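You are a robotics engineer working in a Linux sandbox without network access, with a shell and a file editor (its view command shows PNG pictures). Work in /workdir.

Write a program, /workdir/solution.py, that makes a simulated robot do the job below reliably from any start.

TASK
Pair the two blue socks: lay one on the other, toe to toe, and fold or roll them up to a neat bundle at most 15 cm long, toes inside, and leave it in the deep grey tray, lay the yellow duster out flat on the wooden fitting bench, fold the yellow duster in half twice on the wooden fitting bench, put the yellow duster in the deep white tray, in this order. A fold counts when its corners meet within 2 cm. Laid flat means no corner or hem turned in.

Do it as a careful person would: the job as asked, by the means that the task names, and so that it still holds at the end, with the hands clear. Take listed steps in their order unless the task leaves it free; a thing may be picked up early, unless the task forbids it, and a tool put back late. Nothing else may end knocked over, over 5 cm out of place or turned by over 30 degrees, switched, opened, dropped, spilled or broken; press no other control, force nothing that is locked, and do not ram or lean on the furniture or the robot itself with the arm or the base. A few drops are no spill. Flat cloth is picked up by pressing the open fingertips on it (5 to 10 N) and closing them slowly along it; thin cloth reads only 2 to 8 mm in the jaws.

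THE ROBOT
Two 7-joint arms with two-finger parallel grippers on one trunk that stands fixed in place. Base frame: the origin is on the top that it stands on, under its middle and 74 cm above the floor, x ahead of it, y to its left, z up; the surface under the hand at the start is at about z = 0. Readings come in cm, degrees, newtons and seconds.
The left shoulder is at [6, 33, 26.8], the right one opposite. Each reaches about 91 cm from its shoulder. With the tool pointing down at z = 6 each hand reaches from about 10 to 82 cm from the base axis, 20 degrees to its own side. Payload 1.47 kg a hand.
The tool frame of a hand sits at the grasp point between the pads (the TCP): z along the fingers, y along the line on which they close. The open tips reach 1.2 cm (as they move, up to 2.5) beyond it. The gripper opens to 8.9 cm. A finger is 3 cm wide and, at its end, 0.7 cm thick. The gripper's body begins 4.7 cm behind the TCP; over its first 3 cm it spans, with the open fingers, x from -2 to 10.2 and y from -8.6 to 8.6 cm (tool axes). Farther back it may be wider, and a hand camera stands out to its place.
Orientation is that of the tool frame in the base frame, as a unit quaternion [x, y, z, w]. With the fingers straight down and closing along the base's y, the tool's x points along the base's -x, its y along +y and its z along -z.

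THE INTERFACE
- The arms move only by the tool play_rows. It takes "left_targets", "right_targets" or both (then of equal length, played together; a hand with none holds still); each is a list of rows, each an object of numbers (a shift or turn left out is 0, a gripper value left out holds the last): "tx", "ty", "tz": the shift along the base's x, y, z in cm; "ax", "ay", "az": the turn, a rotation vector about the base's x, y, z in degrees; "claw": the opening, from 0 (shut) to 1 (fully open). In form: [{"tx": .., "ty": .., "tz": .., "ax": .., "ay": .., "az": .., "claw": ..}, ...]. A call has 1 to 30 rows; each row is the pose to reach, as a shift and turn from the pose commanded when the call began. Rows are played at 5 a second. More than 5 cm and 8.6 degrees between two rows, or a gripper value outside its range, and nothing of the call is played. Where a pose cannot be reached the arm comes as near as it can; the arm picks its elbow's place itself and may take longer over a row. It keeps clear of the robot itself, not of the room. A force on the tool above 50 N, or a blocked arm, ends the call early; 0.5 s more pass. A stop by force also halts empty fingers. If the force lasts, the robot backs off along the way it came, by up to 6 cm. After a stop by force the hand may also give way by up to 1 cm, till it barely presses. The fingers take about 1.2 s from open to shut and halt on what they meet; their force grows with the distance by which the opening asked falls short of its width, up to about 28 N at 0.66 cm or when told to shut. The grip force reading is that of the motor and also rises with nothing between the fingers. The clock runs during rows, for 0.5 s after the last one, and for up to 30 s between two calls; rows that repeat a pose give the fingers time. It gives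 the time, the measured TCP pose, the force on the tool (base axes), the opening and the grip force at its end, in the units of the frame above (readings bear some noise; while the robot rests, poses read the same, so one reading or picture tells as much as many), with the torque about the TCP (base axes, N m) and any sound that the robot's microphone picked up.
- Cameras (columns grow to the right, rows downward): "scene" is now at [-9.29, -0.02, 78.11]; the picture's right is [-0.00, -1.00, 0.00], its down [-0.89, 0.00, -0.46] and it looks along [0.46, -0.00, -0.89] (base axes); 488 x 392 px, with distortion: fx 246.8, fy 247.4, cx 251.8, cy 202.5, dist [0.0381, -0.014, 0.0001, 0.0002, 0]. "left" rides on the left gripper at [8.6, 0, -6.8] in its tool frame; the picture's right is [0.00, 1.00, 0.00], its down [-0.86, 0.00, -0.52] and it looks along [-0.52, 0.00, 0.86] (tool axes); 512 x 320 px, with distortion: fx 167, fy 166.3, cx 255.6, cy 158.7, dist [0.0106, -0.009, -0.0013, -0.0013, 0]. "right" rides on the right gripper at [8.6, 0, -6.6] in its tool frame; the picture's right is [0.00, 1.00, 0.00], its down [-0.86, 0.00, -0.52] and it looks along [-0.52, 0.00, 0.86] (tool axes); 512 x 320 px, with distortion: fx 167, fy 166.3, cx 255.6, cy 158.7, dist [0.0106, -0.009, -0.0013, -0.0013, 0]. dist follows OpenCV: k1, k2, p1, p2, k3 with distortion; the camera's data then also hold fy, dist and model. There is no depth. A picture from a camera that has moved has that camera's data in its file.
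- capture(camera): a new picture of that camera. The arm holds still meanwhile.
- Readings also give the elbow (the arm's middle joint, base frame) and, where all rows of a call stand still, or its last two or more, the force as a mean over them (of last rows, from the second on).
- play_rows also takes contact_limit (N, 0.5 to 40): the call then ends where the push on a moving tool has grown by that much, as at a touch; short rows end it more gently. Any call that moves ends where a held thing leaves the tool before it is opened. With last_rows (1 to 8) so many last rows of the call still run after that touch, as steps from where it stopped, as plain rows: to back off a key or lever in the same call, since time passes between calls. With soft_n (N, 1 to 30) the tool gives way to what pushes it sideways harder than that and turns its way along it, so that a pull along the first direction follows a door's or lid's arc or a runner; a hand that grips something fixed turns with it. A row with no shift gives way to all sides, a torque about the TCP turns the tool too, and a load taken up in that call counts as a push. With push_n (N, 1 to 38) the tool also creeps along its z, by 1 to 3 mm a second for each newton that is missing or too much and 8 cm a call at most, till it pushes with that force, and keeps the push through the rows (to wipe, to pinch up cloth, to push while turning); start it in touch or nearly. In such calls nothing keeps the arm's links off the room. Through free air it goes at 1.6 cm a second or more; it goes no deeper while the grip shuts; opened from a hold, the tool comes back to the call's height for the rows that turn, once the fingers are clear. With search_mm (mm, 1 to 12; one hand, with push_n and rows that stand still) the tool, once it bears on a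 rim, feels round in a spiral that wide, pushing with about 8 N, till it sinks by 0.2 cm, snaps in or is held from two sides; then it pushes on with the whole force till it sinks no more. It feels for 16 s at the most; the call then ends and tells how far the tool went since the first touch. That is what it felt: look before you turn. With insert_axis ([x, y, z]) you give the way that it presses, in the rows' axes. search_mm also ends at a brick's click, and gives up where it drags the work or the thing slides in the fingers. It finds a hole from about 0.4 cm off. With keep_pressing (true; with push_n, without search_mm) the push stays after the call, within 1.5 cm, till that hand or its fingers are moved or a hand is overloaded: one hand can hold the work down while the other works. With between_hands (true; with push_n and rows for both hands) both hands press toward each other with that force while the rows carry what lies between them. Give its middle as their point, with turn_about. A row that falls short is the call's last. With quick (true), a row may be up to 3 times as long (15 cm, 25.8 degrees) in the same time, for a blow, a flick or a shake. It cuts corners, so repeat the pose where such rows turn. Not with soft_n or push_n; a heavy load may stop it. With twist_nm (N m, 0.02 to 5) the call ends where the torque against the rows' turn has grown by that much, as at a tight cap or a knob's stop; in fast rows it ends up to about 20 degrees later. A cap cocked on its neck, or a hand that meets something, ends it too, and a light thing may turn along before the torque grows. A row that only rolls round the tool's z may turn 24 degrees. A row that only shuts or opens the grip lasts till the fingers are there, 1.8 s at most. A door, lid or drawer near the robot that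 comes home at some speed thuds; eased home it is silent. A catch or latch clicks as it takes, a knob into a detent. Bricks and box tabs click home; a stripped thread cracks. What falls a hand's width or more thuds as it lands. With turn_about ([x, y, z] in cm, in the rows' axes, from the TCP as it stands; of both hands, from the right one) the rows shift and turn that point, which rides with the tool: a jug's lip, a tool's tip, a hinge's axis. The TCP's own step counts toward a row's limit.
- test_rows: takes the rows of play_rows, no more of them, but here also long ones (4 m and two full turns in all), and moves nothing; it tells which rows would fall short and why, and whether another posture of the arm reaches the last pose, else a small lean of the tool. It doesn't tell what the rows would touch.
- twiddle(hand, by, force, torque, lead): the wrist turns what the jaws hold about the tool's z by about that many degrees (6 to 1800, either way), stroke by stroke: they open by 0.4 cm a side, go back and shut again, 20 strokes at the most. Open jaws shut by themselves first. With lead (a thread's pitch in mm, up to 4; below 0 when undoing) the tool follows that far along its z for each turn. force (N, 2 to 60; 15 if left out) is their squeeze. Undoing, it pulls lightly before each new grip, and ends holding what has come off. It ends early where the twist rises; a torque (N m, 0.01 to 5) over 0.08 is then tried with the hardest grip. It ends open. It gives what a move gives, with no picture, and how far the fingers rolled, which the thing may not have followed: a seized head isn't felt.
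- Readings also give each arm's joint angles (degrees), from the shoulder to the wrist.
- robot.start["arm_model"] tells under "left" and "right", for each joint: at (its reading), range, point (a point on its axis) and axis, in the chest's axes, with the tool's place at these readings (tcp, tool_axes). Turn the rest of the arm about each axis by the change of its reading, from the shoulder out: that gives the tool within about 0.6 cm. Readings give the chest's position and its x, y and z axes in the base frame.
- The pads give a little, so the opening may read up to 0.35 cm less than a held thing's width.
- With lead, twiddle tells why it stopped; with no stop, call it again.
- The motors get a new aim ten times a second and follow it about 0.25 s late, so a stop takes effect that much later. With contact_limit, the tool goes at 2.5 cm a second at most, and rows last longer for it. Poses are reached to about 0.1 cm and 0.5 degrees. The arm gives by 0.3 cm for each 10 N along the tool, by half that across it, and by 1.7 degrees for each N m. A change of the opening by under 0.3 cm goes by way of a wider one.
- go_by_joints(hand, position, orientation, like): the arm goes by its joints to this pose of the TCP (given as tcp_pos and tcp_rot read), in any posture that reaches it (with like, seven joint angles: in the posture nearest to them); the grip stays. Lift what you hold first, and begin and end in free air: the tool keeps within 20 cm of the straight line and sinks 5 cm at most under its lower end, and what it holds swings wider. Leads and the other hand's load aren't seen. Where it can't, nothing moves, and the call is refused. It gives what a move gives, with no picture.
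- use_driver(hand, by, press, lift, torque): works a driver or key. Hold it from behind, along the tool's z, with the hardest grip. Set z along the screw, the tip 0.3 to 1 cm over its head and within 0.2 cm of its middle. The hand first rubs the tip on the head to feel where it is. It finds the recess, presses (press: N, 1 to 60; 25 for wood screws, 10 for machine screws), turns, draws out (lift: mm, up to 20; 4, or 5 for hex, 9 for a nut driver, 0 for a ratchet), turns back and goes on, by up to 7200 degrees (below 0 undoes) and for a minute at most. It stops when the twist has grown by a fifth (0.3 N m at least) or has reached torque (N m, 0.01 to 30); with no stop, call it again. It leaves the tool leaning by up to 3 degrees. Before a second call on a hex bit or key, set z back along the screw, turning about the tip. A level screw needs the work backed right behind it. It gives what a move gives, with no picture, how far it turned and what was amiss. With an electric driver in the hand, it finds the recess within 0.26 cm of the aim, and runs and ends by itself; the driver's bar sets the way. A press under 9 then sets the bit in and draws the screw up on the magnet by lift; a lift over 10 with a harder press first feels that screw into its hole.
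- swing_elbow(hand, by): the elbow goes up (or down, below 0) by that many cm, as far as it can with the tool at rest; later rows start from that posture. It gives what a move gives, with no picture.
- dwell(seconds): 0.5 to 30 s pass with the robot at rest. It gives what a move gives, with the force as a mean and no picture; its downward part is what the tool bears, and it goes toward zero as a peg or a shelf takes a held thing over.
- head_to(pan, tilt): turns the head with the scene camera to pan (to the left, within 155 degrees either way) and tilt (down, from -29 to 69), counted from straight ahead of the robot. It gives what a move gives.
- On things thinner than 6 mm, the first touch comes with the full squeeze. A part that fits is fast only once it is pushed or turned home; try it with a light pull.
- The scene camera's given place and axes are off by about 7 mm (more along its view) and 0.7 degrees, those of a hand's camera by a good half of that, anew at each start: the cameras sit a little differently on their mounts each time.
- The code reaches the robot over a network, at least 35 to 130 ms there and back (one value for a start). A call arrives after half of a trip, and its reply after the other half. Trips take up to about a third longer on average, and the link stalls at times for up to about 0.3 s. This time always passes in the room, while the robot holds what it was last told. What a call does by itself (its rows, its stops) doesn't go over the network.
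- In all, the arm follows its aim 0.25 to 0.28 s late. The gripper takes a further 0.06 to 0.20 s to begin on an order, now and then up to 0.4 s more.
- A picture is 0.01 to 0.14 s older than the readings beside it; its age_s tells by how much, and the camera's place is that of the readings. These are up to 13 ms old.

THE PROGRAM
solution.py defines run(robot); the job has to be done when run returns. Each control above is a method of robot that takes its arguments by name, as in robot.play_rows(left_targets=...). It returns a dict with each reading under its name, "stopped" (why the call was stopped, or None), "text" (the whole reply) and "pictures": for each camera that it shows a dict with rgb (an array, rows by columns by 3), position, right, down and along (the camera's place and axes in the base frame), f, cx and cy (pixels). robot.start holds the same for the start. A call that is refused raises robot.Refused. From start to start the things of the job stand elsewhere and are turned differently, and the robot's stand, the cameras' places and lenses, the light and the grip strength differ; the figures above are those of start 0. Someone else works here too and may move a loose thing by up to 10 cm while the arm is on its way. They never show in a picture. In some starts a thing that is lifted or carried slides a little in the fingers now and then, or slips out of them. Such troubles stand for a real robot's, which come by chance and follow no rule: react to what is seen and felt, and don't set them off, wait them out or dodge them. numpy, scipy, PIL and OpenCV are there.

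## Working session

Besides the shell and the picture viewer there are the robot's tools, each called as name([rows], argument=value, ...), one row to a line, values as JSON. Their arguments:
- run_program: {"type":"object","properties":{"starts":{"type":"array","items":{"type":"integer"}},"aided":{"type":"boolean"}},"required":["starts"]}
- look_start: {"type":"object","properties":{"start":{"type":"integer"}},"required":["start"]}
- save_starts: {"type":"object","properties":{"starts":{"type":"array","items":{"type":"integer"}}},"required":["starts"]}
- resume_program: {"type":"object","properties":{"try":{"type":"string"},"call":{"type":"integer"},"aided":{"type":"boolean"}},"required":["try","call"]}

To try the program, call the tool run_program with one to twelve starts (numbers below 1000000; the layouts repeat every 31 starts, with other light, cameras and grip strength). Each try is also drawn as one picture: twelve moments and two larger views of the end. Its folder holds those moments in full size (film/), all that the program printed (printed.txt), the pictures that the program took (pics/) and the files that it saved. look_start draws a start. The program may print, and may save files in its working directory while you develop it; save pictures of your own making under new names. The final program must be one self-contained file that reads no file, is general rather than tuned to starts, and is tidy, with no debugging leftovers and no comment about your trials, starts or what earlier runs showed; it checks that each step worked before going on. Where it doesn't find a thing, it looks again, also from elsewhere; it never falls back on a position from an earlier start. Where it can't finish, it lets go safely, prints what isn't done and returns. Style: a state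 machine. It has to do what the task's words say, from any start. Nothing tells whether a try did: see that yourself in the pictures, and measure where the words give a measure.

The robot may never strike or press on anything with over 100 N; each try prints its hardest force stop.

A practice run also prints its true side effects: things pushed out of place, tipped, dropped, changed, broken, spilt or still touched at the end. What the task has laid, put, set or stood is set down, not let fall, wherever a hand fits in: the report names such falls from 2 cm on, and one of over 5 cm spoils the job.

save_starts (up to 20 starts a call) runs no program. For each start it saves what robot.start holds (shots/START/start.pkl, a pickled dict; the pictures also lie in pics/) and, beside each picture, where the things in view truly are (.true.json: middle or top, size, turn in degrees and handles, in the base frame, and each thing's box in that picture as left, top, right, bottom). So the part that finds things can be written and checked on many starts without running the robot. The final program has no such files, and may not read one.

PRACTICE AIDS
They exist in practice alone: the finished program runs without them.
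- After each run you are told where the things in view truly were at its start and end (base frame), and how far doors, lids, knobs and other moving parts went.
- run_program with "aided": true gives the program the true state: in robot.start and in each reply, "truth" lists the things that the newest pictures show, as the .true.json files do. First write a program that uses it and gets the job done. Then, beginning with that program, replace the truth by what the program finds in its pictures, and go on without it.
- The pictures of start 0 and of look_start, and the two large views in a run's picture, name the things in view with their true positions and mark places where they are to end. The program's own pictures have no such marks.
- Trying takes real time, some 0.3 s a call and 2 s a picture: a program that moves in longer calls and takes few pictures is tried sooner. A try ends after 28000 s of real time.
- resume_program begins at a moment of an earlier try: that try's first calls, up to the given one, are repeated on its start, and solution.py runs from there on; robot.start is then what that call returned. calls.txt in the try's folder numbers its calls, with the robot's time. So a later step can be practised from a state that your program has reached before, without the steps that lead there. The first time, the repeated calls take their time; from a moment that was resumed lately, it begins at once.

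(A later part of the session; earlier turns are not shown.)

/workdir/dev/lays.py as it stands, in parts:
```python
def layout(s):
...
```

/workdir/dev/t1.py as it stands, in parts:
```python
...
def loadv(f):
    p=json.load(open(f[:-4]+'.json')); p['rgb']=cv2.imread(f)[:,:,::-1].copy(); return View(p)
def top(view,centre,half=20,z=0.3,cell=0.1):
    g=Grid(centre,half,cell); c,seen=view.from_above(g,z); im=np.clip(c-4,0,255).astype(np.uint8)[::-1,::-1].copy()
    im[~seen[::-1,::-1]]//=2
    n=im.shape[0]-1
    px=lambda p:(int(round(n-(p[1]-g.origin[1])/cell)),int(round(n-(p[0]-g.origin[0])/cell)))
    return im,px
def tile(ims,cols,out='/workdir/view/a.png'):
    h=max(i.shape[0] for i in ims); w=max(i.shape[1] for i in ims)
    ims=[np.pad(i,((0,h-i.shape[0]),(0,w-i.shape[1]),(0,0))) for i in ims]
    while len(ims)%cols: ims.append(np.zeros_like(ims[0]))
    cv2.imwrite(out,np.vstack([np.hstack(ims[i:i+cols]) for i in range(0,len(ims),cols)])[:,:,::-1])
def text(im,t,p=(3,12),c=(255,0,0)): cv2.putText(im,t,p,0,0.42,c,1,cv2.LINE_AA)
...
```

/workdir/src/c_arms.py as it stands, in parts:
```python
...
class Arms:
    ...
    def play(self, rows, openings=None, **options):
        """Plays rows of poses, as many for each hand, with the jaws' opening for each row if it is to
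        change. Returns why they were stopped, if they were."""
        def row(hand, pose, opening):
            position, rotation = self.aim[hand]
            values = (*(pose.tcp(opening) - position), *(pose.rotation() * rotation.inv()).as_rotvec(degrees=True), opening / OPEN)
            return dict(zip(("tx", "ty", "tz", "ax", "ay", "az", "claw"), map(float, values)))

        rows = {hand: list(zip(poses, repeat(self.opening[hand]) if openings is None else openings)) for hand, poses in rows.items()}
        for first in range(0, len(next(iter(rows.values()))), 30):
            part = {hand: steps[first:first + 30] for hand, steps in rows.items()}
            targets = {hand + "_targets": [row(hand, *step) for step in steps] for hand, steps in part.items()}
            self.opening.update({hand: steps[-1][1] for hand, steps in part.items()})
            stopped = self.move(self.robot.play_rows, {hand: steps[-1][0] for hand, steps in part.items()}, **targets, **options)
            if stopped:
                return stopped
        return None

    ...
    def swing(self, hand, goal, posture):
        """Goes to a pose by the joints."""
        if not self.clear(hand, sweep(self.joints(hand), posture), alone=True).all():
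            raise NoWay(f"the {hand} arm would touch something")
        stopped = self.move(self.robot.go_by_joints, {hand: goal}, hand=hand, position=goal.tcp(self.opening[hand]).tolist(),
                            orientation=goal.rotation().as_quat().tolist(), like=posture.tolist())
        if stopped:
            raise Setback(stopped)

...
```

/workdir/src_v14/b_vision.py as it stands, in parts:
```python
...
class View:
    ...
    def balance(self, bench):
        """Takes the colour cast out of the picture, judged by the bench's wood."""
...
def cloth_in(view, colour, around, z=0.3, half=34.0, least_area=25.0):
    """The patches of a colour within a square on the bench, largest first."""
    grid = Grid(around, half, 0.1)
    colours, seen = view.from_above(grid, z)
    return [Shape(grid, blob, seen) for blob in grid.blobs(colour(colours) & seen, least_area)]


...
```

run_program(starts=[1000,1001,1002,1003,1004,1005,1006,1007,1008,1009,1010,1011], aided=false)

```text
start 1000: the program ran to its end; ended at 538 s after 258 calls; force stops 0; side effects: none; picture: runs/047_start1000/film.png
truly, at the start (base frame, cm): blue sock middle [40.0, 58.7, 0.3], its own corners (two of the hem, then the upper outer ends) [[21.9, 63.0, 0.6], [39.3, 50.2, 0.2], [59.4, 60.1, 0.3], [55.6, 66.7, 0.6]], the middle of its top edge [37.2, 59.8, 0.2], 100% lying open; blue sock middle [40.0, 47.0, 0.3], its own corners (two of the hem, then the upper outer ends) [[21.9, 51.3, 0.6], [39.3, 38.5, 0.2], [59.4, 48.4, 0.3], [55.6, 55.0, 0.6]], the middle of its top edge [37.2, 48.1, 0.2], 100% lying open; yellow duster middle [56.2, 32.5, 1.9], its own corners [[65.4, 38.7, 1.5], [64.6, 28.0, 0.3], [45.4, 26.5, 0.5], [60.3, 42.5, 1.5]], 30% lying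 open; wooden fitting bench top [34.5, -0.5, 0.0], turned -90.0 degrees; deep white tray top [23.6, 15.4, 0.4], turned -98.0 degrees; deep white tray middle [23.6, 15.4, 2.3], turned -98.0 degrees; deep grey tray middle [9.8, 53.5, 2.3], turned -98.0 degrees
truly, at the end (base frame, cm): deep grey tray top [9.8, 53.5, 0.4], turned -98.0 degrees; blue sock middle [8.1, 55.4, 2.1], its own corners (two of the hem, then the upper outer ends) [[8.7, 54.9, 2.0], [12.1, 49.9, 1.8], [11.9, 51.8, 1.0], [12.7, 58.9, 1.3]], the middle of its top edge [11.7, 58.9, 2.5], 31% lying open; blue sock middle [8.3, 55.9, 2.1], its own corners (two of the hem, then the upper outer ends) [[8.5, 56.5, 2.3], [9.9, 50.2, 2.0], [12.7, 51.8, 0.6], [13.4, 57.6, 0.6]], the middle of its top edge [11.6, 59.1, 3.7], 35% lying open; yellow duster middle [23.2, 15.8, 1.7], its own corners [[30.3, 21.9, 0.9], [30.0, 19.2, 1.0], [30.7, 20.1, 2.7], [30.7, 21.5, 1.8]], 26% lying open; wooden fitting bench top [34.5, -0.5, 0.0], turned -90.0 degrees; deep white tray top [23.6, 15.4, 0.4], turned -98.0 degrees; deep white tray middle [23.6, 15.4, 2.3], turned -98.0 degrees; deep grey tray middle [9.8, 53.5, 2.3], turned -98.0 degrees
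The job is done.

start 1001: the program ran to its end; ended at 392 s after 186 calls; force stops 0; side effects: none; picture: runs/047_start1001/film.png
truly, at the start (base frame, cm): blue sock middle [40.0, 58.6, 0.3], its own corners (two of the hem, then the upper outer ends) [[21.9, 63.0, 0.6], [39.4, 50.2, 0.2], [59.4, 60.1, 0.3], [55.7, 66.7, 0.6]], the middle of its top edge [37.2, 59.8, 0.2], 100% lying open; blue sock middle [40.0, 46.9, 0.3], its own corners (two of the hem, then the upper outer ends) [[21.9, 51.3, 0.6], [39.4, 38.5, 0.2], [59.4, 48.4, 0.3], [55.7, 55.0, 0.6]], the middle of its top edge [37.2, 48.1, 0.2], 100% lying open; yellow duster middle [56.2, 32.4, 1.9], its own corners [[65.4, 38.7, 1.5], [64.7, 28.0, 0.3], [45.4, 26.5, 0.5], [60.3, 42.5, 1.5]], 30% lying open; wooden fitting bench top [34.5, -0.5, 0.0], turned -90.0 degrees; deep white tray top [24.0, 18.1, 0.4], turned -77.0 degrees; deep white tray middle [24.0, 18.1, 2.3], turned -77.0 degrees
truly, at the end (base frame, cm): deep grey tray top [8.5, 52.5, 0.4], turned -78.0 degrees; blue sock middle [10.0, 54.0, 1.9], its own corners (two of the hem, then the upper outer ends) [[9.1, 52.6, 1.5], [2.1, 55.1, 2.1], [5.9, 53.0, 0.9], [10.2, 47.9, 1.6]], the middle of its top edge [9.5, 49.7, 2.2], 33% lying open; blue sock middle [10.4, 53.0, 2.0], its own corners (two of the hem, then the upper outer ends) [[10.1, 51.9, 1.6], [5.4, 56.3, 2.3], [4.3, 52.1, 0.6], [8.2, 47.2, 0.6]], the middle of its top edge [10.1, 48.6, 3.5], 36% lying open; yellow duster middle [24.8, 18.0, 1.8], its own corners [[20.8, 9.3, 0.7], [18.3, 10.4, 1.4], [20.4, 10.8, 2.7], [21.4, 11.2, 0.7]], 28% lying open; wooden fitting bench top [34.5, -0.5, 0.0], turned -90.0 degrees; deep white tray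 top [24.0, 18.1, 0.4], turned -77.0 degrees; deep white tray middle [24.0, 18.1, 2.3], turned -77.0 degrees; deep grey tray middle [8.5, 52.5, 2.3], turned -78.0 degrees
The job is done.

start 1002: the program ran to its end; ended at 658 s after 339 calls; force stops 0; side effects: none; picture: runs/047_start1002/film.png
truly, at the start (base frame, cm): deep grey tray top [46.0, 62.3, 0.4], turned 143.0 degrees; blue sock middle [69.7, 41.5, 0.3], its own corners (two of the hem, then the upper outer ends) [[60.0, 57.3, 0.6], [63.3, 35.9, 0.2], [84.6, 28.7, 0.3], [86.5, 36.0, 0.6]], the middle of its top edge [68.6, 44.2, 0.2], 100% lying open; blue sock middle [61.5, 33.2, 0.3], its own corners (two of the hem, then the upper outer ends) [[51.8, 49.0, 0.6], [55.1, 27.7, 0.2], [76.3, 20.5, 0.3], [78.2, 27.8, 0.6]], the middle of its top edge [60.3, 35.9, 0.2], 100% lying open; yellow duster middle [62.7, 11.5, 1.9], its own corners [[73.6, 9.4, 1.5], [65.5, 2.4, 0.3], [50.8, 14.9, 0.5], [72.7, 15.6, 1.5]], 30% lying open; wooden fitting bench top [24.0, 3.5, 0.0], turned -135.0 degrees; deep white tray top [27.6, 41.4, 0.4], turned -131.0 degrees; deep white tray middle [27.6, 41.4, 2.3], turned -131.0 degrees; deep grey tray middle [46.0, 62.3, 2.3], turned 143.0 degrees
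truly, at the end (base frame, cm): deep grey tray top [46.0, 62.3, 0.4], turned 143.0 degrees; blue sock middle [45.4, 64.2, 2.4], its own corners (two of the hem, then the upper outer ends) [[46.7, 63.8, 2.4], [45.4, 57.2, 2.1], [47.8, 60.3, 0.9], [51.5, 64.8, 1.3]], the middle of its top edge [49.2, 65.3, 2.4], 30% lying open; blue sock middle [45.7, 64.8, 2.4], its own corners (two of the hem, then the upper outer ends) [[47.4, 65.2, 2.3], [44.3, 59.0, 2.3], [46.7, 59.9, 0.6], [50.7, 64.3, 0.5]], the middle of its top edge [50.0, 65.9, 4.0], 33% lying open; yellow duster middle [28.2, 41.1, 1.8], its own corners [[27.2, 50.3, 2.9], [27.5, 49.5, 3.6], [28.0, 49.8, 0.7], [26.2, 49.9, 2.8]], 26% lying open; wooden fitting bench top [24.0, 3.5, 0.0], turned -135.0 degrees; deep white tray top [27.6, 41.4, 0.4], turned -131.0 degrees; deep white tray middle [27.6, 41.4, 2.3], turned -131.0 degrees; deep grey tray middle [46.0, 62.3, 2.3], turned 143.0 degrees
The job is done.

start 1003: the program ran to its end; ended at 496 s after 224 calls; force stops 0; side effects: none; picture: runs/047_start1003/film.png
truly, at the start (base frame, cm): blue sock middle [40.0, 58.7, 0.3], its own corners (two of the hem, then the upper outer ends) [[21.9, 63.0, 0.6], [39.3, 50.2, 0.2], [59.4, 60.1, 0.3], [55.6, 66.7, 0.6]], the middle of its top edge [37.2, 59.8, 0.2], 100% lying open; blue sock middle [40.0, 47.0, 0.3], its own corners (two of the hem, then the upper outer ends) [[21.9, 51.3, 0.6], [39.3, 38.5, 0.2], [59.4, 48.4, 0.3], [55.6, 55.0, 0.6]], the middle of its top edge [37.2, 48.1, 0.2], 100% lying open; yellow duster middle [56.2, 32.5, 1.9], its own corners [[65.4, 38.7, 1.5], [64.6, 28.0, 0.3], [45.4, 26.5, 0.5], [60.3, 42.5, 1.5]], 30% lying open; wooden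 fitting bench top [34.5, -0.5, 0.0], turned -90.0 degrees; deep white tray top [22.3, 17.4, 0.4], turned -98.0 degrees; deep white tray middle [22.3, 17.4, 2.3], turned -98.0 degrees; deep grey tray middle [8.3, 51.4, 2.3], turned -90.0 degrees
truly, at the end (base frame, cm): blue sock middle [6.4, 53.3, 2.3], its own corners (two of the hem, then the upper outer ends) [[6.5, 54.5, 1.9], [8.4, 48.0, 3.1], [11.2, 49.8, 1.3], [11.5, 55.6, 0.6]], the middle of its top edge [8.6, 56.8, 3.8], 33% lying open; yellow duster middle [22.4, 17.3, 1.6], its own corners [[15.8, 11.3, 2.2], [15.7, 10.7, 1.4], [15.8, 10.9, 0.8], [15.5, 12.2, 0.7]], 26% lying open; wooden fitting bench top [34.5, -0.5, 0.0], turned -90.0 degrees; deep white tray top [22.3, 17.4, 0.4], turned -98.0 degrees; deep white tray middle [22.3, 17.4, 2.3], turned -98.0 degrees
The job is done.

start 1004: the program ran to its end; ended at 469 s after 259 calls; force stops 0; side effects: none; picture: runs/047_start1004/film.png
truly, at the start (base frame, cm): deep grey tray top [43.6, 59.8, 0.4], turned -129.0 degrees; blue sock middle [69.7, 41.5, 0.3], its own corners (two of the hem, then the upper outer ends) [[60.0, 57.3, 0.6], [63.3, 35.9, 0.2], [84.6, 28.7, 0.3], [86.5, 36.0, 0.6]], the middle of its top edge [68.6, 44.2, 0.2], 100% lying open; blue sock middle [61.5, 33.2, 0.3], its own corners (two of the hem, then the upper outer ends) [[51.8, 49.0, 0.6], [55.1, 27.7, 0.2], [76.3, 20.5, 0.3], [78.2, 27.8, 0.6]], the middle of its top edge [60.3, 35.9, 0.2], 100% lying open; yellow duster middle [62.7, 11.5, 1.9], its own corners [[73.6, 9.4, 1.5], [65.5, 2.4, 0.3], [50.8, 14.9, 0.5], [72.7, 15.6, 1.5]], 30% lying open; wooden fitting bench top [24.0, 3.5, 0.0], turned -135.0 degrees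; deep white tray top [26.4, 38.4, 0.4], turned -147.0 degrees; deep grey tray middle [43.6, 59.8, 2.3], turned -129.0 degrees; deep white tray middle [26.4, 38.4, 2.3], turned -147.0 degrees
truly, at the end (base frame, cm): deep grey tray top [43.6, 59.8, 0.4], turned -129.0 degrees; blue sock middle [42.4, 61.7, 2.0], its own corners (two of the hem, then the upper outer ends) [[41.4, 59.2, 0.8], [44.3, 56.9, 3.8], [44.8, 58.0, 0.8], [48.4, 63.1, 1.5]], the middle of its top edge [47.3, 62.8, 2.3], 32% lying open; blue sock middle [42.7, 61.6, 1.9], its own corners (two of the hem, then the upper outer ends) [[43.1, 62.0, 1.4], [41.1, 55.3, 2.8], [45.9, 57.0, 0.6], [49.0, 62.8, 0.6]], the middle of its top edge [46.9, 62.5, 3.8], 38% lying open; yellow duster middle [25.9, 38.5, 1.6], its own corners [[30.4, 46.2, 2.6], [29.7, 47.0, 1.0], [27.0, 48.0, 1.0], [28.1, 46.9, 0.7]], 28% lying open; wooden fitting bench top [24.0, 3.5, 0.0], turned -135.0 degrees; deep white tray top [26.4, 38.4, 0.4], turned -147.0 degrees; deep white tray middle [26.4, 38.4, 2.3], turned -147.0 degrees; deep grey tray middle [43.6, 59.8, 2.3], turned -129.0 degrees
The job is done.

start 1005: the program ran to its end; ended at 553 s after 285 calls; force stops 0; side effects: pressed on wallx- with the arm or base; picture: runs/047_start1005/film.png
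truly, at the start (base frame, cm): deep grey tray top [5.0, 79.0, 0.4], turned -86.0 degrees; blue sock middle [35.0, 83.6, 0.3], its own corners (two of the hem, then the upper outer ends) [[16.9, 88.0, 0.6], [34.4, 75.2, 0.2], [54.4, 85.1, 0.3], [50.7, 91.7, 0.6]], the middle of its top edge [32.2, 84.8, 0.2], 100% lying open; blue sock middle [35.0, 71.9, 0.3], its own corners (two of the hem, then the upper outer ends) [[16.9, 76.3, 0.6], [34.4, 63.5, 0.2], [54.4, 73.4, 0.3], [50.7, 80.0, 0.6]], the middle of its top edge [32.2, 73.1, 0.2], 100% lying open; yellow duster middle [51.2, 57.4, 1.9], its own corners [[60.4, 63.7, 1.5], [59.7, 53.0, 0.3], [40.4, 51.5, 0.5], [55.3, 67.5, 1.5]], 30% lying open; wooden fitting bench top [29.5, 24.5, 0.0], turned -90.0 degrees; deep white tray top [6.0, 50.8, 0.4], turned -98.0 degrees
truly, at the end (base frame, cm): deep grey tray top [5.0, 79.0, 0.4], turned -86.0 degrees; blue sock middle [2.8, 79.8, 2.0], its own corners (two of the hem, then the upper outer ends) [[4.7, 77.9, 1.5], [7.5, 76.0, 2.1], [8.5, 78.1, 1.1], [7.9, 84.8, 1.1]], the middle of its top edge [4.0, 84.1, 1.8], 32% lying open; blue sock middle [3.1, 79.4, 1.9], its own corners (two of the hem, then the upper outer ends) [[3.7, 80.4, 1.9], [5.4, 74.8, 2.0], [9.2, 76.5, 0.6], [8.3, 83.1, 0.6]], the middle of its top edge [4.3, 83.4, 3.2], 36% lying open; yellow duster middle [6.4, 49.8, 1.8], its own corners [[12.5, 57.2, 1.2], [11.0, 56.9, 0.7], [12.2, 55.5, 0.7], [12.3, 56.7, 2.4]], 27% lying open; wooden fitting bench top [29.5, 24.5, 0.0], turned -90.0 degrees; deep white tray top [6.0, 50.8, 0.4], turned -98.0 degrees; deep white tray middle [6.0, 50.8, 2.3], turned -98.0 degrees
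The job is done.

start 1006: the program ran to its end; ended at 448 s after 214 calls; force stops 0; side effects: none; picture: runs/047_start1006/film.png
truly, at the start (base frame, cm): blue sock middle [40.0, 78.6, 0.3], its own corners (two of the hem, then the upper outer ends) [[21.9, 83.0, 0.6], [39.4, 70.2, 0.2], [59.4, 80.1, 0.3], [55.7, 86.7, 0.6]], the middle of its top edge [37.2, 79.8, 0.2], 100% lying open; blue sock middle [40.0, 66.9, 0.3], its own corners (two of the hem, then the upper outer ends) [[21.9, 71.3, 0.6], [39.4, 58.5, 0.2], [59.4, 68.4, 0.3], [55.7, 75.0, 0.6]], the middle of its top edge [37.2, 68.1, 0.2], 100% lying open; yellow duster middle [56.2, 52.4, 1.9], its own corners [[65.4, 58.7, 1.5], [64.7, 48.0, 0.3], [45.4, 46.5, 0.5], [60.3, 62.5, 1.5]], 30% lying open; wooden fitting bench top [34.5, 19.5, 0.0], turned -90.0 degrees; deep white tray top [26.2, 43.5, 0.4], turned -78.0 degrees; deep white tray middle [26.2, 43.5, 2.3], turned -78.0 degrees
truly, at the end (base frame, cm): deep grey tray top [8.4, 72.0, 0.4], turned -92.0 degrees; blue sock middle [5.8, 72.9, 2.3], its own corners (two of the hem, then the upper outer ends) [[7.8, 71.9, 2.2], [9.6, 68.3, 2.5], [10.5, 70.2, 1.3], [10.3, 76.0, 1.2]], the middle of its top edge [7.6, 76.8, 2.6], 28% lying open; blue sock middle [6.0, 72.9, 2.1], its own corners (two of the hem, then the upper outer ends) [[7.0, 73.7, 2.2], [7.2, 67.4, 2.7], [10.5, 69.6, 0.6], [11.8, 76.0, 0.6]], the middle of its top edge [7.6, 76.6, 4.2], 35% lying open; yellow duster middle [25.5, 43.2, 1.8], its own corners [[33.7, 39.0, 2.2], [33.6, 39.3, 1.7], [32.3, 38.6, 0.9], [32.7, 38.5, 3.3]], 27% lying open; wooden fitting bench top [34.5, 19.5, 0.0], turned -90.0 degrees; deep white tray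 top [26.2, 43.5, 0.4], turned -78.0 degrees; deep white tray middle [26.2, 43.5, 2.3], turned -78.0 degrees
The job is done.

start 1007: the program ran to its end; ended at 419 s after 197 calls; force stops 0; side effects: none; picture: runs/047_start1007/film.png
truly, at the start (base frame, cm): blue sock middle [40.0, 58.7, 0.3], its own corners (two of the hem, then the upper outer ends) [[21.9, 63.0, 0.6], [39.3, 50.2, 0.2], [59.4, 60.1, 0.3], [55.6, 66.7, 0.6]], the middle of its top edge [37.2, 59.8, 0.2], 100% lying open; blue sock middle [40.0, 47.0, 0.3], its own corners (two of the hem, then the upper outer ends) [[21.9, 51.3, 0.6], [39.3, 38.5, 0.2], [59.4, 48.4, 0.3], [55.6, 55.0, 0.6]], the middle of its top edge [37.2, 48.1, 0.2], 100% lying open; yellow duster middle [56.2, 32.5, 1.9], its own corners [[65.4, 38.7, 1.5], [64.6, 28.0, 0.3], [45.4, 26.5, 0.5], [60.3, 42.5, 1.5]], 30% lying open; wooden fitting bench top [34.5, -0.5, 0.0], turned -90.0 degrees; deep white tray top [28.8, 19.9, 0.4], turned -138.0 degrees; deep white tray middle [28.8, 19.9, 2.3], turned -138.0 degrees; deep grey tray middle [8.9, 53.7, 2.3], turned -94.0 degrees
truly, at the end (base frame, cm): deep grey tray top [8.9, 53.7, 0.4], turned -94.0 degrees; blue sock middle [10.5, 54.9, 2.5], its own corners (two of the hem, then the upper outer ends) [[10.0, 55.2, 2.3], [7.7, 58.0, 2.3], [4.8, 58.0, 1.1], [5.0, 51.1, 1.0]], the middle of its top edge [8.4, 50.8, 3.4], 30% lying open; blue sock middle [10.7, 55.9, 2.3], its own corners (two of the hem, then the upper outer ends) [[10.6, 55.1, 2.6], [8.4, 60.9, 1.7], [5.2, 58.1, 0.8], [7.2, 52.4, 0.6]], the middle of its top edge [8.9, 52.5, 4.4], 32% lying open; yellow duster middle [28.8, 20.1, 1.7], its own corners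 [[29.6, 11.1, 1.8], [29.8, 10.8, 1.1], [28.8, 10.7, 0.7], [27.7, 11.9, 2.4]], 27% lying open; wooden fitting bench top [34.5, -0.5, 0.0], turned -90.0 degrees; deep white tray top [28.8, 19.9, 0.4], turned -138.0 degrees; deep white tray middle [28.8, 19.9, 2.3], turned -138.0 degrees
The job is done.

start 1008: the program ran to its end; ended at 781 s after 382 calls; force stops 0; side effects: none; picture: runs/047_start1008/film.png
truly, at the start (base frame, cm): deep grey tray top [6.1, 78.9, 0.4], turned -87.0 degrees; blue sock middle [34.9, 83.7, 0.3], its own corners (two of the hem, then the upper outer ends) [[16.9, 88.0, 0.6], [34.3, 75.2, 0.2], [54.4, 85.1, 0.3], [50.6, 91.7, 0.6]], the middle of its top edge [32.2, 84.8, 0.2], 100% lying open; blue sock middle [35.0, 72.0, 0.3], its own corners (two of the hem, then the upper outer ends) [[16.9, 76.3, 0.6], [34.3, 63.5, 0.2], [54.4, 73.4, 0.3], [50.6, 80.0, 0.6]], the middle of its top edge [32.2, 73.1, 0.2], 100% lying open; yellow duster middle [51.2, 57.5, 1.9], its own corners [[60.4, 63.7, 1.5], [59.6, 53.0, 0.3], [40.4, 51.5, 0.5], [55.3, 67.5, 1.5]], 30% lying open; wooden fitting bench top [29.5, 24.5, 0.0], turned -90.0 degrees; deep white tray top [4.6, 53.2, 0.4], turned 82.0 degrees
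truly, at the end (base frame, cm): deep grey tray top [6.1, 78.9, 0.4], turned -87.0 degrees; blue sock middle [3.9, 79.3, 2.1], its own corners (two of the hem, then the upper outer ends) [[5.1, 78.4, 0.5], [9.8, 74.6, 1.5], [4.1, 77.9, 0.8], [1.7, 84.2, 0.6]], the middle of its top edge [7.0, 83.3, 1.0], 32% lying open; blue sock middle [3.9, 79.0, 2.1], its own corners (two of the hem, then the upper outer ends) [[4.8, 80.1, 0.8], [8.4, 74.1, 1.3], [4.0, 76.2, 0.6], [2.0, 82.7, 0.5]], the middle of its top edge [8.2, 83.2, 2.4], 41% lying open; yellow duster middle [3.9, 51.9, 1.7], its own corners [[3.2, 57.5, 0.7], [12.1, 57.7, 0.7], [12.5, 58.4, 1.0], [10.7, 59.4, 1.7]], 28% lying open; wooden fitting bench top [29.5, 24.5, 0.0], turned -90.0 degrees; deep white tray top [4.6, 53.2, 0.4], turned 82.0 degrees; deep white tray middle [4.6, 53.2, 2.3], turned 82.0 degrees; deep grey tray middle [6.1, 78.9, 2.3], turned -87.0 degrees
The job is done.

start 1009: the program ran to its end; ended at 506 s after 255 calls; force stops 0; side effects: none; picture: runs/047_start1009/film.png
truly, at the start (base frame, cm): deep grey tray top [4.2, 78.3, 0.4], turned -95.0 degrees; blue sock middle [35.0, 83.6, 0.3], its own corners (two of the hem, then the upper outer ends) [[16.9, 88.0, 0.6], [34.4, 75.2, 0.2], [54.4, 85.1, 0.3], [50.7, 91.7, 0.6]], the middle of its top edge [32.2, 84.8, 0.2], 100% lying open; blue sock middle [35.0, 71.9, 0.3], its own corners (two of the hem, then the upper outer ends) [[16.9, 76.3, 0.6], [34.4, 63.5, 0.2], [54.4, 73.4, 0.3], [50.7, 80.0, 0.6]], the middle of its top edge [32.2, 73.1, 0.2], 100% lying open; yellow duster middle [51.2, 57.4, 1.9], its own corners [[60.4, 63.7, 1.5], [59.7, 53.0, 0.3], [40.4, 51.5, 0.5], [55.3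, 67.5, 1.5]], 30% lying open; wooden fitting bench top [29.5, 24.5, 0.0], turned -90.0 degrees; deep white tray middle [5.3, 54.8, 2.3], turned -91.0 degrees
truly, at the end (base frame, cm): deep grey tray top [4.2, 78.3, 0.4], turned -95.0 degrees; blue sock middle [2.9, 78.8, 2.1], its own corners (two of the hem, then the upper outer ends) [[3.8, 77.7, 2.0], [6.9, 73.3, 1.9], [7.0, 76.1, 0.8], [7.4, 83.1, 1.6]], the middle of its top edge [6.2, 82.4, 2.4], 30% lying open; blue sock middle [3.0, 79.2, 2.1], its own corners (two of the hem, then the upper outer ends) [[3.5, 79.3, 2.3], [4.8, 73.7, 1.9], [7.5, 76.3, 0.6], [8.3, 82.7, 0.6]], the middle of its top edge [5.8, 82.3, 3.8], 34% lying open; yellow duster middle [5.6, 54.5, 1.8], its own corners [[10.4, 62.2, 0.8], [11.7, 61.4, 0.7], [11.6, 59.2, 0.7], [11.1, 61.3, 2.1]], 28% lying open; wooden fitting bench top [29.5, 24.5, 0.0], turned -90.0 degrees; deep white tray top [5.3, 54.8, 0.4], turned -91.0 degrees; deep white tray middle [5.3, 54.8, 2.3], turned -91.0 degrees; deep grey tray middle [4.2, 78.3, 2.3], turned -95.0 degrees
The job is done.

start 1010: the program ran to its end; ended at 471 s after 216 calls; force stops 0; side effects: none; picture: runs/047_start1010/film.png
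truly, at the start (base frame, cm): blue sock middle [40.0, 58.7, 0.3], its own corners (two of the hem, then the upper outer ends) [[21.9, 63.0, 0.6], [39.3, 50.2, 0.2], [59.4, 60.1, 0.3], [55.6, 66.7, 0.6]], the middle of its top edge [37.2, 59.8, 0.2], 100% lying open; blue sock middle [40.0, 47.0, 0.3], its own corners (two of the hem, then the upper outer ends) [[21.9, 51.3, 0.6], [39.3, 38.5, 0.2], [59.4, 48.4, 0.3], [55.6, 55.0, 0.6]], the middle of its top edge [37.2, 48.1, 0.2], 100% lying open; yellow duster middle [56.2, 32.5, 1.9], its own corners [[65.4, 38.7, 1.5], [64.6, 28.0, 0.3], [45.4, 26.5, 0.5], [60.3, 42.5, 1.5]], 30% lying open; wooden fitting bench top [34.5, -0.5, 0.0], turned -90.0 degrees; deep white tray top [29.5, 19.6, 0.4], turned -48.0 degrees; deep white tray middle [29.5, 19.6, 2.3], turned -48.0 degrees; deep grey tray middle [8.9, 53.8, 2.3], turned -91.0 degrees
truly, at the end (base frame, cm): deep grey tray top [8.9, 53.8, 0.4], turned -91.0 degrees; blue sock middle [10.6, 55.0, 2.1], its own corners (two of the hem, then the upper outer ends) [[9.9, 54.6, 2.1], [5.7, 59.4, 0.8], [5.1, 55.3, 1.0], [7.4, 48.9, 2.0]], the middle of its top edge [8.4, 51.0, 2.4], 32% lying open; blue sock middle [10.6, 55.0, 2.0], its own corners (two of the hem, then the upper outer ends) [[10.5, 54.0, 2.3], [7.6, 60.2, 1.4], [5.1, 55.7, 0.6], [7.6, 49.8, 0.5]], the middle of its top edge [8.8, 51.4, 3.7], 36% lying open; yellow duster middle [29.7, 20.5, 1.7], its own corners [[20.3, 21.0, 2.3], [22.1, 22.1, 4.1], [20.7, 20.9, 0.7], [20.3, 21.7, 1.7]], 27% lying open; wooden fitting bench top [34.5, -0.5, 0.0], turned -90.0 degrees; deep white tray top [29.5, 19.6, 0.4], turned -48.0 degrees; deep grey tray middle [8.9, 53.8, 2.3], turned -91.0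 degrees; deep white tray middle [29.5, 19.6, 2.3], turned -48.0 degrees
The job is done.

start 1011: the program ran to its end; ended at 395 s after 188 calls; force stops 0; side effects: none; picture: runs/047_start1011/film.png
truly, at the start (base frame, cm): blue sock middle [40.0, 58.7, 0.3], its own corners (two of the hem, then the upper outer ends) [[21.9, 63.0, 0.6], [39.3, 50.2, 0.2], [59.4, 60.1, 0.3], [55.6, 66.7, 0.6]], the middle of its top edge [37.2, 59.8, 0.2], 100% lying open; blue sock middle [40.0, 47.0, 0.3], its own corners (two of the hem, then the upper outer ends) [[21.9, 51.3, 0.6], [39.3, 38.5, 0.2], [59.4, 48.4, 0.3], [55.6, 55.0, 0.6]], the middle of its top edge [37.2, 48.1, 0.2], 100% lying open; yellow duster middle [56.2, 32.5, 1.9], its own corners [[65.4, 38.7, 1.5], [64.6, 28.0, 0.3], [45.4, 26.5, 0.5], [60.3, 42.5, 1.5]], 30% lying open; wooden fitting bench top [34.5, -0.5, 0.0], turned -90.0 degrees; deep white tray top [30.3, 21.4, 0.4], turned -123.0 degrees; deep white tray middle [30.3, 21.4, 2.3], turned -123.0 degrees; deep grey tray middle [6.7, 53.6, 2.3], turned -86.0 degrees
truly, at the end (base frame, cm): deep grey tray top [6.7, 53.6, 0.4], turned -86.0 degrees; blue sock middle [8.8, 55.7, 2.1], its own corners (two of the hem, then the upper outer ends) [[7.0, 55.7, 1.7], [3.4, 60.2, 2.6], [3.9, 57.3, 0.6], [5.3, 50.5, 2.1]], the middle of its top edge [6.9, 51.9, 2.3], 30% lying open; blue sock middle [8.8, 54.9, 2.1], its own corners (two of the hem, then the upper outer ends) [[7.9, 53.7, 1.9], [6.5, 60.3, 2.3], [3.1, 56.3, 0.6], [4.6, 50.3, 0.6]], the middle of its top edge [6.8, 51.4, 3.9], 35% lying open; yellow duster middle [30.3, 21.1, 1.7], its own corners [[29.5, 30.2, 0.7], [29.4, 29.7, 2.8],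 [29.0, 29.8, 1.5], [26.9, 29.4, 0.9]], 26% lying open; wooden fitting bench top [34.5, -0.5, 0.0], turned -90.0 degrees; deep white tray top [30.3, 21.4, 0.4], turned -123.0 degrees; deep white tray middle [30.3, 21.4, 2.3], turned -123.0 degrees; deep grey tray middle [6.7, 53.6, 2.3], turned -86.0 degrees
The job is done.
```

```bash
cd /workdir; cat dev/v_u.py; ls runs/047_start1005; ls runs/047_start1005/pics | wc -l; head -5 runs/047_start1005/calls.txt; cat runs/047_start1005/printed.txt; for s in 1000 1001 1002 1003 1004 1005 1006 1007 1008 1009 1010 1011; do echo $s $(ls runs/047_start$s/pics/*.png | wc -l); done
```

```text
exec(open('/workdir/dev/t1.py').read()); exec(open('/workdir/dev/lays.py').read())
# v_u.py RUN START FIRSTPIC: overhead mosaics of the high hand pictures of an unaided try
run,s,first=sys.argv[1],int(sys.argv[2]),int(sys.argv[3]); R=layout(s%31); ims=[]
calls=[l.split() for l in open(f'/workdir/runs/{run}_start{s}/calls.txt')]
for f in sorted(glob.glob(f'/workdir/runs/{run}_start{s}/pics/*_[lr]*.png')):
    n=int(f.split('/')[-1][:3]); v=loadv(f)
    if n<first or v.position[2]<30: continue
    v.balance(R.bench); sh=cloth_in(v,is_yellow,v.position[:2],half=45)
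    im,px=top(v,np.array([45.,float(sys.argv[4])]),45,cell=0.4)
    for c in (sh[0].corners() if sh else []): text(im,f'{c.quality():.1f}',px(c.xy),(0,0,200))
    text(im,f'{n} {f[-9:-4]} A{sh[0].area if sh else 0:.0f}'); ims.append(im)
tile(ims,6)
calls.txt
film
film.png
pics
printed.txt
solution.py
114
1 2.1 s head_to
2 2.2 s capture
3 4.9 s head_to
4 5.0 s capture
5 6.9 s head_to
The job is done.
1000 53
1001 42
1002 61
1003 47
1004 45
1005 57
1006 48
1007 44
1008 69
1009 49
1010 47
1011 44
```

```bash
cd /workdir; cat dev/t1.py; cat dev/lays.py | head -30; cat runs/047_start1005/calls.txt | tr '\n' ';' | sed 's/play_rows/P/g; s/capture/C/g; s/go_by_joints/J/g; s/ s / /g'; ls runs/047_start1005/pics/*.png | xargs -n1 basename | tr '\n' ' '; ls runs/047_start1005/film
```

```text
import sys,json,glob; 
src=''.join(open(f).read() for f in sorted(glob.glob('/workdir/src/[a-y]_*.py'))); exec(src)
np.set_printoptions(precision=2,suppress=True,linewidth=160)
def loadv(f):
    p=json.load(open(f[:-4]+'.json')); p['rgb']=cv2.imread(f)[:,:,::-1].copy(); return View(p)
def top(view,centre,half=20,z=0.3,cell=0.1):
    g=Grid(centre,half,cell); c,seen=view.from_above(g,z); im=np.clip(c-4,0,255).astype(np.uint8)[::-1,::-1].copy()
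    im[~seen[::-1,::-1]]//=2
    n=im.shape[0]-1
    px=lambda p:(int(round(n-(p[1]-g.origin[1])/cell)),int(round(n-(p[0]-g.origin[0])/cell)))
    return im,px
def tile(ims,cols,out='/workdir/view/a.png'):
    h=max(i.shape[0] for i in ims); w=max(i.shape[1] for i in ims)
    ims=[np.pad(i,((0,h-i.shape[0]),(0,w-i.shape[1]),(0,0))) for i in ims]
    while len(ims)%cols: ims.append(np.zeros_like(ims[0]))
    cv2.imwrite(out,np.vstack([np.hstack(ims[i:i+cols]) for i in range(0,len(ims),cols)])[:,:,::-1])
def text(im,t,p=(3,12),c=(255,0,0)): cv2.putText(im,t,p,0,0.42,c,1,cv2.LINE_AA)
def show_duster(v,around,half=21,cell=0.1):
    sh=cloth_in(v,is_yellow,around)
    if not sh: return top(v,around,half,cell=cell)[0]
    s=sh[0]; im,px=top(v,s.box.centre,half,cell=cell)
    for c in s.corners():
        cv2.circle(im,px(c.xy),2,(255,0,0),-1); text(im,f'{c.quality():.2f} {c.angle:.0f}',(px(c.xy)[0]-30,px(c.xy)[1]-5),(0,0,160))
    text(im,f'{s.area:.0f} {s.whole}'); return im
import pickle
def pv(f):
    d=pickle.load(open(f,'rb')); v=View.__new__(View); v.__dict__.update(d); v.rgb=v.rgb.astype(np.float32); v.blocked=np.unpackbits(d['blocked'])[:v.rgb.shape[0]*v.rgb.shape[1]].reshape(v.rgb.shape[:2])>0; return v
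def views(start,pat,run='*'):
    d=sorted(glob.glob(f'/workdir/runs/{run}_start{start}'))[-1]; return sorted(glob.glob(f'{d}/views/{pat}.pkl'))
def layout(s):
    th={}
    for k in [s]+[x for x in map(int,__import__('os').listdir('/workdir/shots')) if x%31==s and x!=s]:
      for c in('scene','left','right'):
        for t in json.load(open(f'/workdir/shots/{k}/pics/000_{c}.true.json'))['things']:
            if 'bench' in t['name']: th['bench']=Box(np.array(t['top'][:2]),t['yaw'],np.array(t['size']))
            elif 'tray' in t['name']: th[t['name'].split()[1]]=Box(np.array(t.get('centre',t.get('top'))[:2]),t['yaw'],np.array([21.,20]) if 'white' in t['name'] else np.array([20.,19]))
            elif 'duster' in t['name']: th['duster']=t
    R=Room(th['bench']); R.trays={k:th[k] for k in('white','grey') if k in th}; R.duster=th['duster']; return R
def draw(R,cell=0.4):
    im=np.full((330,420,3),255,np.uint8); px=lambda p:np.round(np.stack([(100-p[...,1])/cell,(110-p[...,0])/cell],-1)).astype(np.int32)
    cv2.fillPoly(im,[px(R.bench.corners())],(235,215,180))
    for t in R.trays.values(): cv2.fillPoly(im,[px(t.corners())],(130,130,130))
    for f in(*SHOULDER.values(),np.zeros(2)): cv2.circle(im,tuple(px(f[:2])),int(6.5/cell),(0,0,0),-1)
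    cv2.circle(im,tuple(px(np.array(R.duster['centre'][:2]))),int(9/cell),(230,190,0),1)
    return im,px
1 2.1 head_to;2 2.2 C;3 4.9 head_to;4 5.0 C;5 6.9 head_to;6 6.9 C;7 10.8 J;8 14.3 J;9 16.2 head_to;10 16.3 C;11 19.0 head_to;12 19.1 C;13 21.0 head_to;14 21.1 C;15 24.1 J;16 26.7 J;17 27.5 J;18 27.6 C;19 30.8 J;20 31.5 J;21 31.6 C;22 34.1 J;23 36.9 J;24 37.7 J;25 37.8 C;26 40.9 J;27 43.5 J;28 44.3 J;29 44.4 C;30 47.5 J;31 48.3 J;32 48.4 C;33 53.0 J;34 53.8 J;35 53.9 C;36 55.8 P;37 57.7 J;38 58.5 J;39 58.6 C;40 60.0 P;41 61.7 P;42 65.2 P;43 67.7 P;44 70.8 P;45 72.2 P;46 73.6 P;47 75.4 J;48 76.2 J;49 76.3 C;50 78.3 P;51 79.9 J;52 82.2 J;53 83.0 J;54 83.1 C;55 84.6 P;56 86.3 P;57 94.3 P;58 96.1 P;59 99.1 P;60 100.7 P;61 102.0 P;62 104.7 J;63 105.5 J;64 105.6 C;65 107.5 P;66 109.2 J;67 110.0 J;68 110.1 C;69 112.3 P;70 114.2 P;71 117.4 P;72 121.5 P;73 123.5 P;74 128.6 P;75 130.6 P;76 132.0 P;77 133.3 P;78 136.2 J;79 137.0 J;80 137.1 C;81 138.9 P;82 141.5 J;83 142.3 J;84 142.3 C;85 143.6 P;86 145.5 P;87 146.5 P;88 150.7 P;89 155.9 P;90 158.1 P;91 160.7 P;92 162.9 P;93 164.1 J;94 164.9 J;95 164.9 C;96 166.4 P;97 168.3 J;98 169.1 J;99 169.2 C;100 171.2 P;101 173.5 P;102 174.7 P;103 179.1 P;104 183.5 P;105 185.7 P;106 187.4 P;107 189.1 P;108 190.3 J;109 191.2 J;110 191.2 C;111 193.8 J;112 194.6 J;113 194.7 C;114 196.6 P;115 198.8 J;116 199.7 J;117 199.7 C;118 200.9 P;119 203.6 P;120 204.8 P;121 210.2 P;122 213.3 P;123 216.2 J;124 217.0 J;125 217.1 C;126 220.3 P;127 221.1 P;128 222.9 P;129 225.3 P;130 226.9 P;131 228.3 J;132 229.1 J;133 229.2 C;134 230.2 J;135 230.3 C;136 233.2 J;137 234.0 J;138 234.1 C;139 256.0 P;140 258.1 J;141 258.9 J;142 259.0 C;143 260.4 P;144 262.5 P;145 265.9 P;146 268.7 P;147 271.7 P;148 273.1 P;149 274.4 P;150 276.8 J;151 277.6 J;152 277.7 C;153 280.2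 P;154 282.4 J;155 285.0 J;156 286.4 J;157 288.9 J;158 291.6 J;159 291.6 C;160 291.8 C;161 293.2 P;162 295.0 P;163 296.9 P;164 301.5 P;165 304.9 P;166 307.5 P;167 308.3 P;168 309.3 P;169 310.5 J;170 314.9 P;171 317.7 P;172 319.1 P;173 320.5 P;174 323.2 J;175 325.3 J;176 327.9 J;177 330.6 J;178 330.7 C;179 334.0 P;180 337.1 J;181 339.9 J;182 341.5 J;183 345.3 J;184 345.4 C;185 345.5 C;186 347.1 P;187 349.0 P;188 350.8 P;189 359.4 P;190 362.1 P;191 363.2 J;192 364.4 P;193 365.5 J;194 367.1 P;195 369.0 P;196 369.8 P;197 374.5 P;198 377.3 P;199 378.7 P;200 380.2 P;201 382.5 J;202 384.8 J;203 387.0 J;204 387.1 C;205 389.8 P;206 392.1 J;207 394.1 J;208 397.4 J;209 397.5 C;210 397.6 C;211 400.1 J;212 401.9 J;213 402.0 C;214 402.1 C;215 404.3 P;216 406.0 P;217 407.8 P;218 408.8 P;219 417.9 P;220 421.5 P;221 424.5 P;222 425.9 P;223 427.6 P;224 430.6 J;225 432.6 J;226 434.1 J;227 434.2 C;228 435.5 P;229 437.0 J;230 437.1 C;231 440.4 J;232 440.5 C;233 443.2 J;234 443.3 C;235 445.5 P;236 447.2 P;237 448.4 P;238 453.4 P;239 457.3 P;240 458.9 P;241 464.1 P;242 465.8 P;243 467.4 P;244 469.1 J;245 469.1 C;246 473.5 J;247 473.6 C;248 475.2 P;249 478.1 J;250 480.5 J;251 480.6 C;252 481.8 P;253 484.2 P;254 485.4 P;255 491.4 P;256 496.0 P;257 497.7 J;258 500.6 J;259 500.6 C;260 506.3 P;261 507.5 P;262 510.3 P;263 512.7 P;264 513.9 P;265 516.6 J;266 516.7 C;267 517.0 C;268 518.6 P;269 520.6 J;270 520.7 C;271 522.1 P;272 524.3 P;273 525.7 P;274 530.9 P;275 535.1 P;276 536.8 J;277 536.9 C;278 542.3 P;279 543.5 P;280 546.3 P;281 547.9 P;282 549.5 P;283 552.2 J;284 552.3 C;285 552.5 C;000_left.png 000_right.png 000_scene.png 002_scene.png 004_scene.png 006_scene.png 011_scene.png 013_scene.png 015_scene.png 020_left.png 023_left.png 028_left.png 033_left.png 037_left.png 041_left.png 046_left.png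 059_left.png 065_left.png 077_left.png 082_left.png 098_left.png 102_left.png 116_left.png 120_left.png 133_left.png 136_left.png 141_left.png 150_left.png 159_left.png 161_left.png 164_left.png 169_left.png 180_left.png 188_left.png 189_right.png 209_left.png 216_left.png 217_right.png 238_left.png 243_left.png 244_right.png 247_left.png 248_right.png 263_left.png 266_left.png 268_left.png 270_left.png 282_left.png 285_left.png 289_left.png 298_left.png 305_left.png 306_left.png 309_left.png 317_left.png 324_left.png 325_left.png 00_0s.png
01_14s.png
02_34s.png
03_58s.png
04_82s.png
05_114s.png
06_156s.png
07_197s.png
08_272s.png
09_342s.png
10_448s.png
11_553s.png
```

View /workdir/runs/047_start1005/film.png

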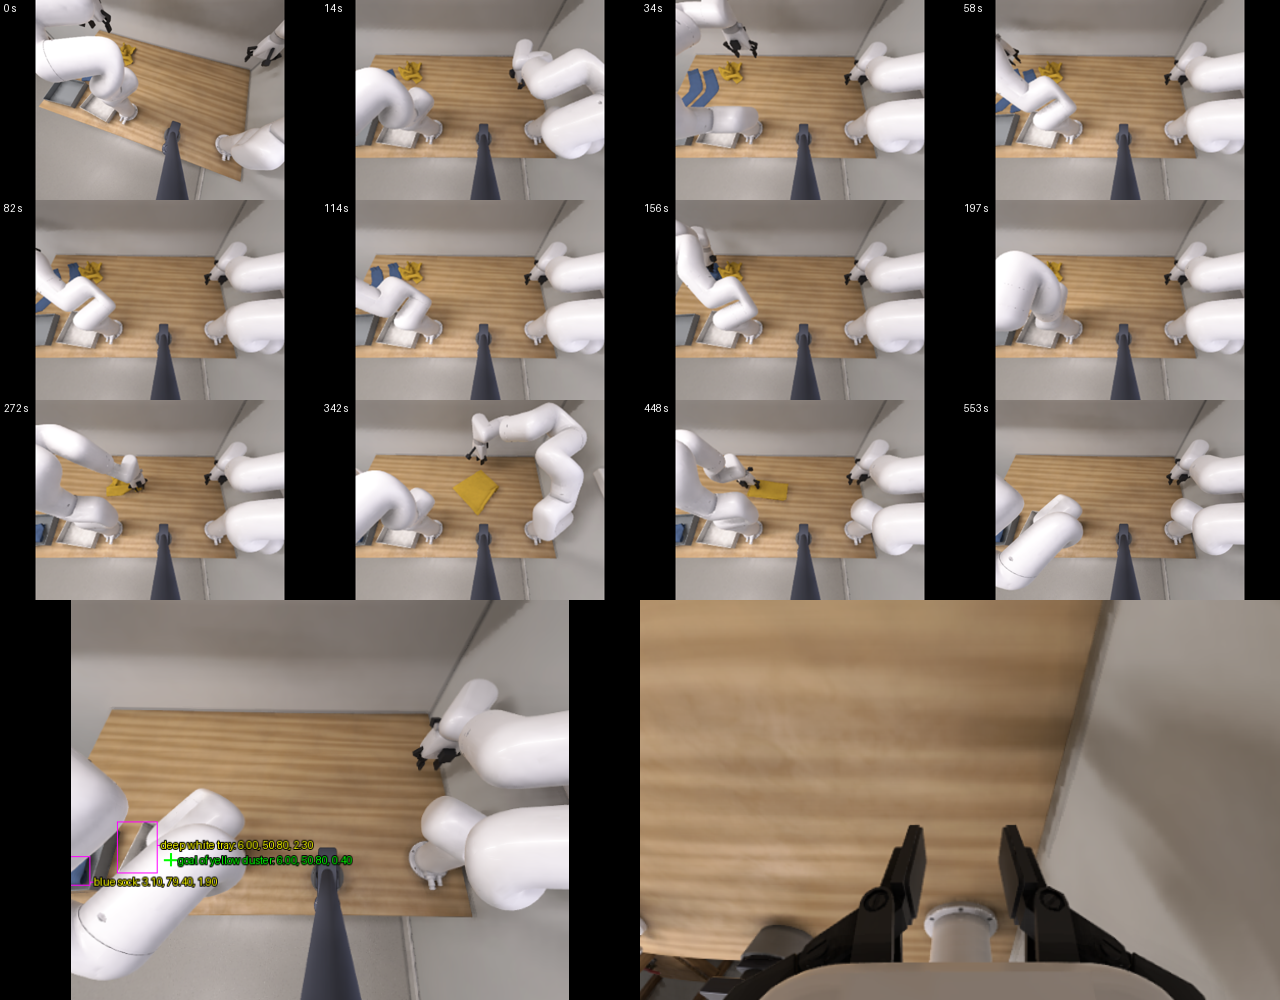

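```bash
cd /workdir; cat > dev/v_fin.py <<'EOF'
exec(open('/workdir/dev/t1.py').read()); exec(open('/workdir/dev/lays.py').read())
import os
run=sys.argv[1]; ims=[]
for s in map(int,sys.argv[2:]):
    R=layout(s%31); row=[]
    fs=sorted(glob.glob(f'/workdir/runs/{run}_start{s}/pics/*_[lr]*.png'))[-13:]
    info=[]
    for f in fs:
        v=loadv(f); v.balance(R.bench); sh=cloth_in(v,is_yellow,v.position[:2],half=45)
        if not sh: continue
        info.append((f,v,sh[0]))
    half=[i for i in info if 330<i[2].area<520 and i[1].position[2]>28][-1:]
    q=[i for i in info if 150<i[2].area<320 and (not half or i[0]>half[0][0]) and i[2].whole]
    bench=[i for i in q if i[1].position[2]>28][:1]; close=[i for i in info if bench and i[0]>bench[0][0] and i[1].position[2]<28][:1]; last=[i for i in q if i[1].position[2]>28][-1:]
    for grp,z in((half,0.6),(bench,1.2),(close,1.2),(last,1.5)):
        if not grp: row.append(np.zeros((300,300,3),np.uint8)); continue
        f,v,sh=grp[0]; h=18 if grp is half else 13
        im,px=top(v,sh.box.centre,h,z=z,cell=h/150); text(im,f"{s} {f.split('/')[-1][:5]} {sh.box.size.round(1)} A{sh.area:.0f}"); row.append(im[:300,:300])
    ims+=row
tile(ims,4)
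EOF
python dev/v_fin.py 047 1000 1001 1004 1008
```

```text
(no output)
```

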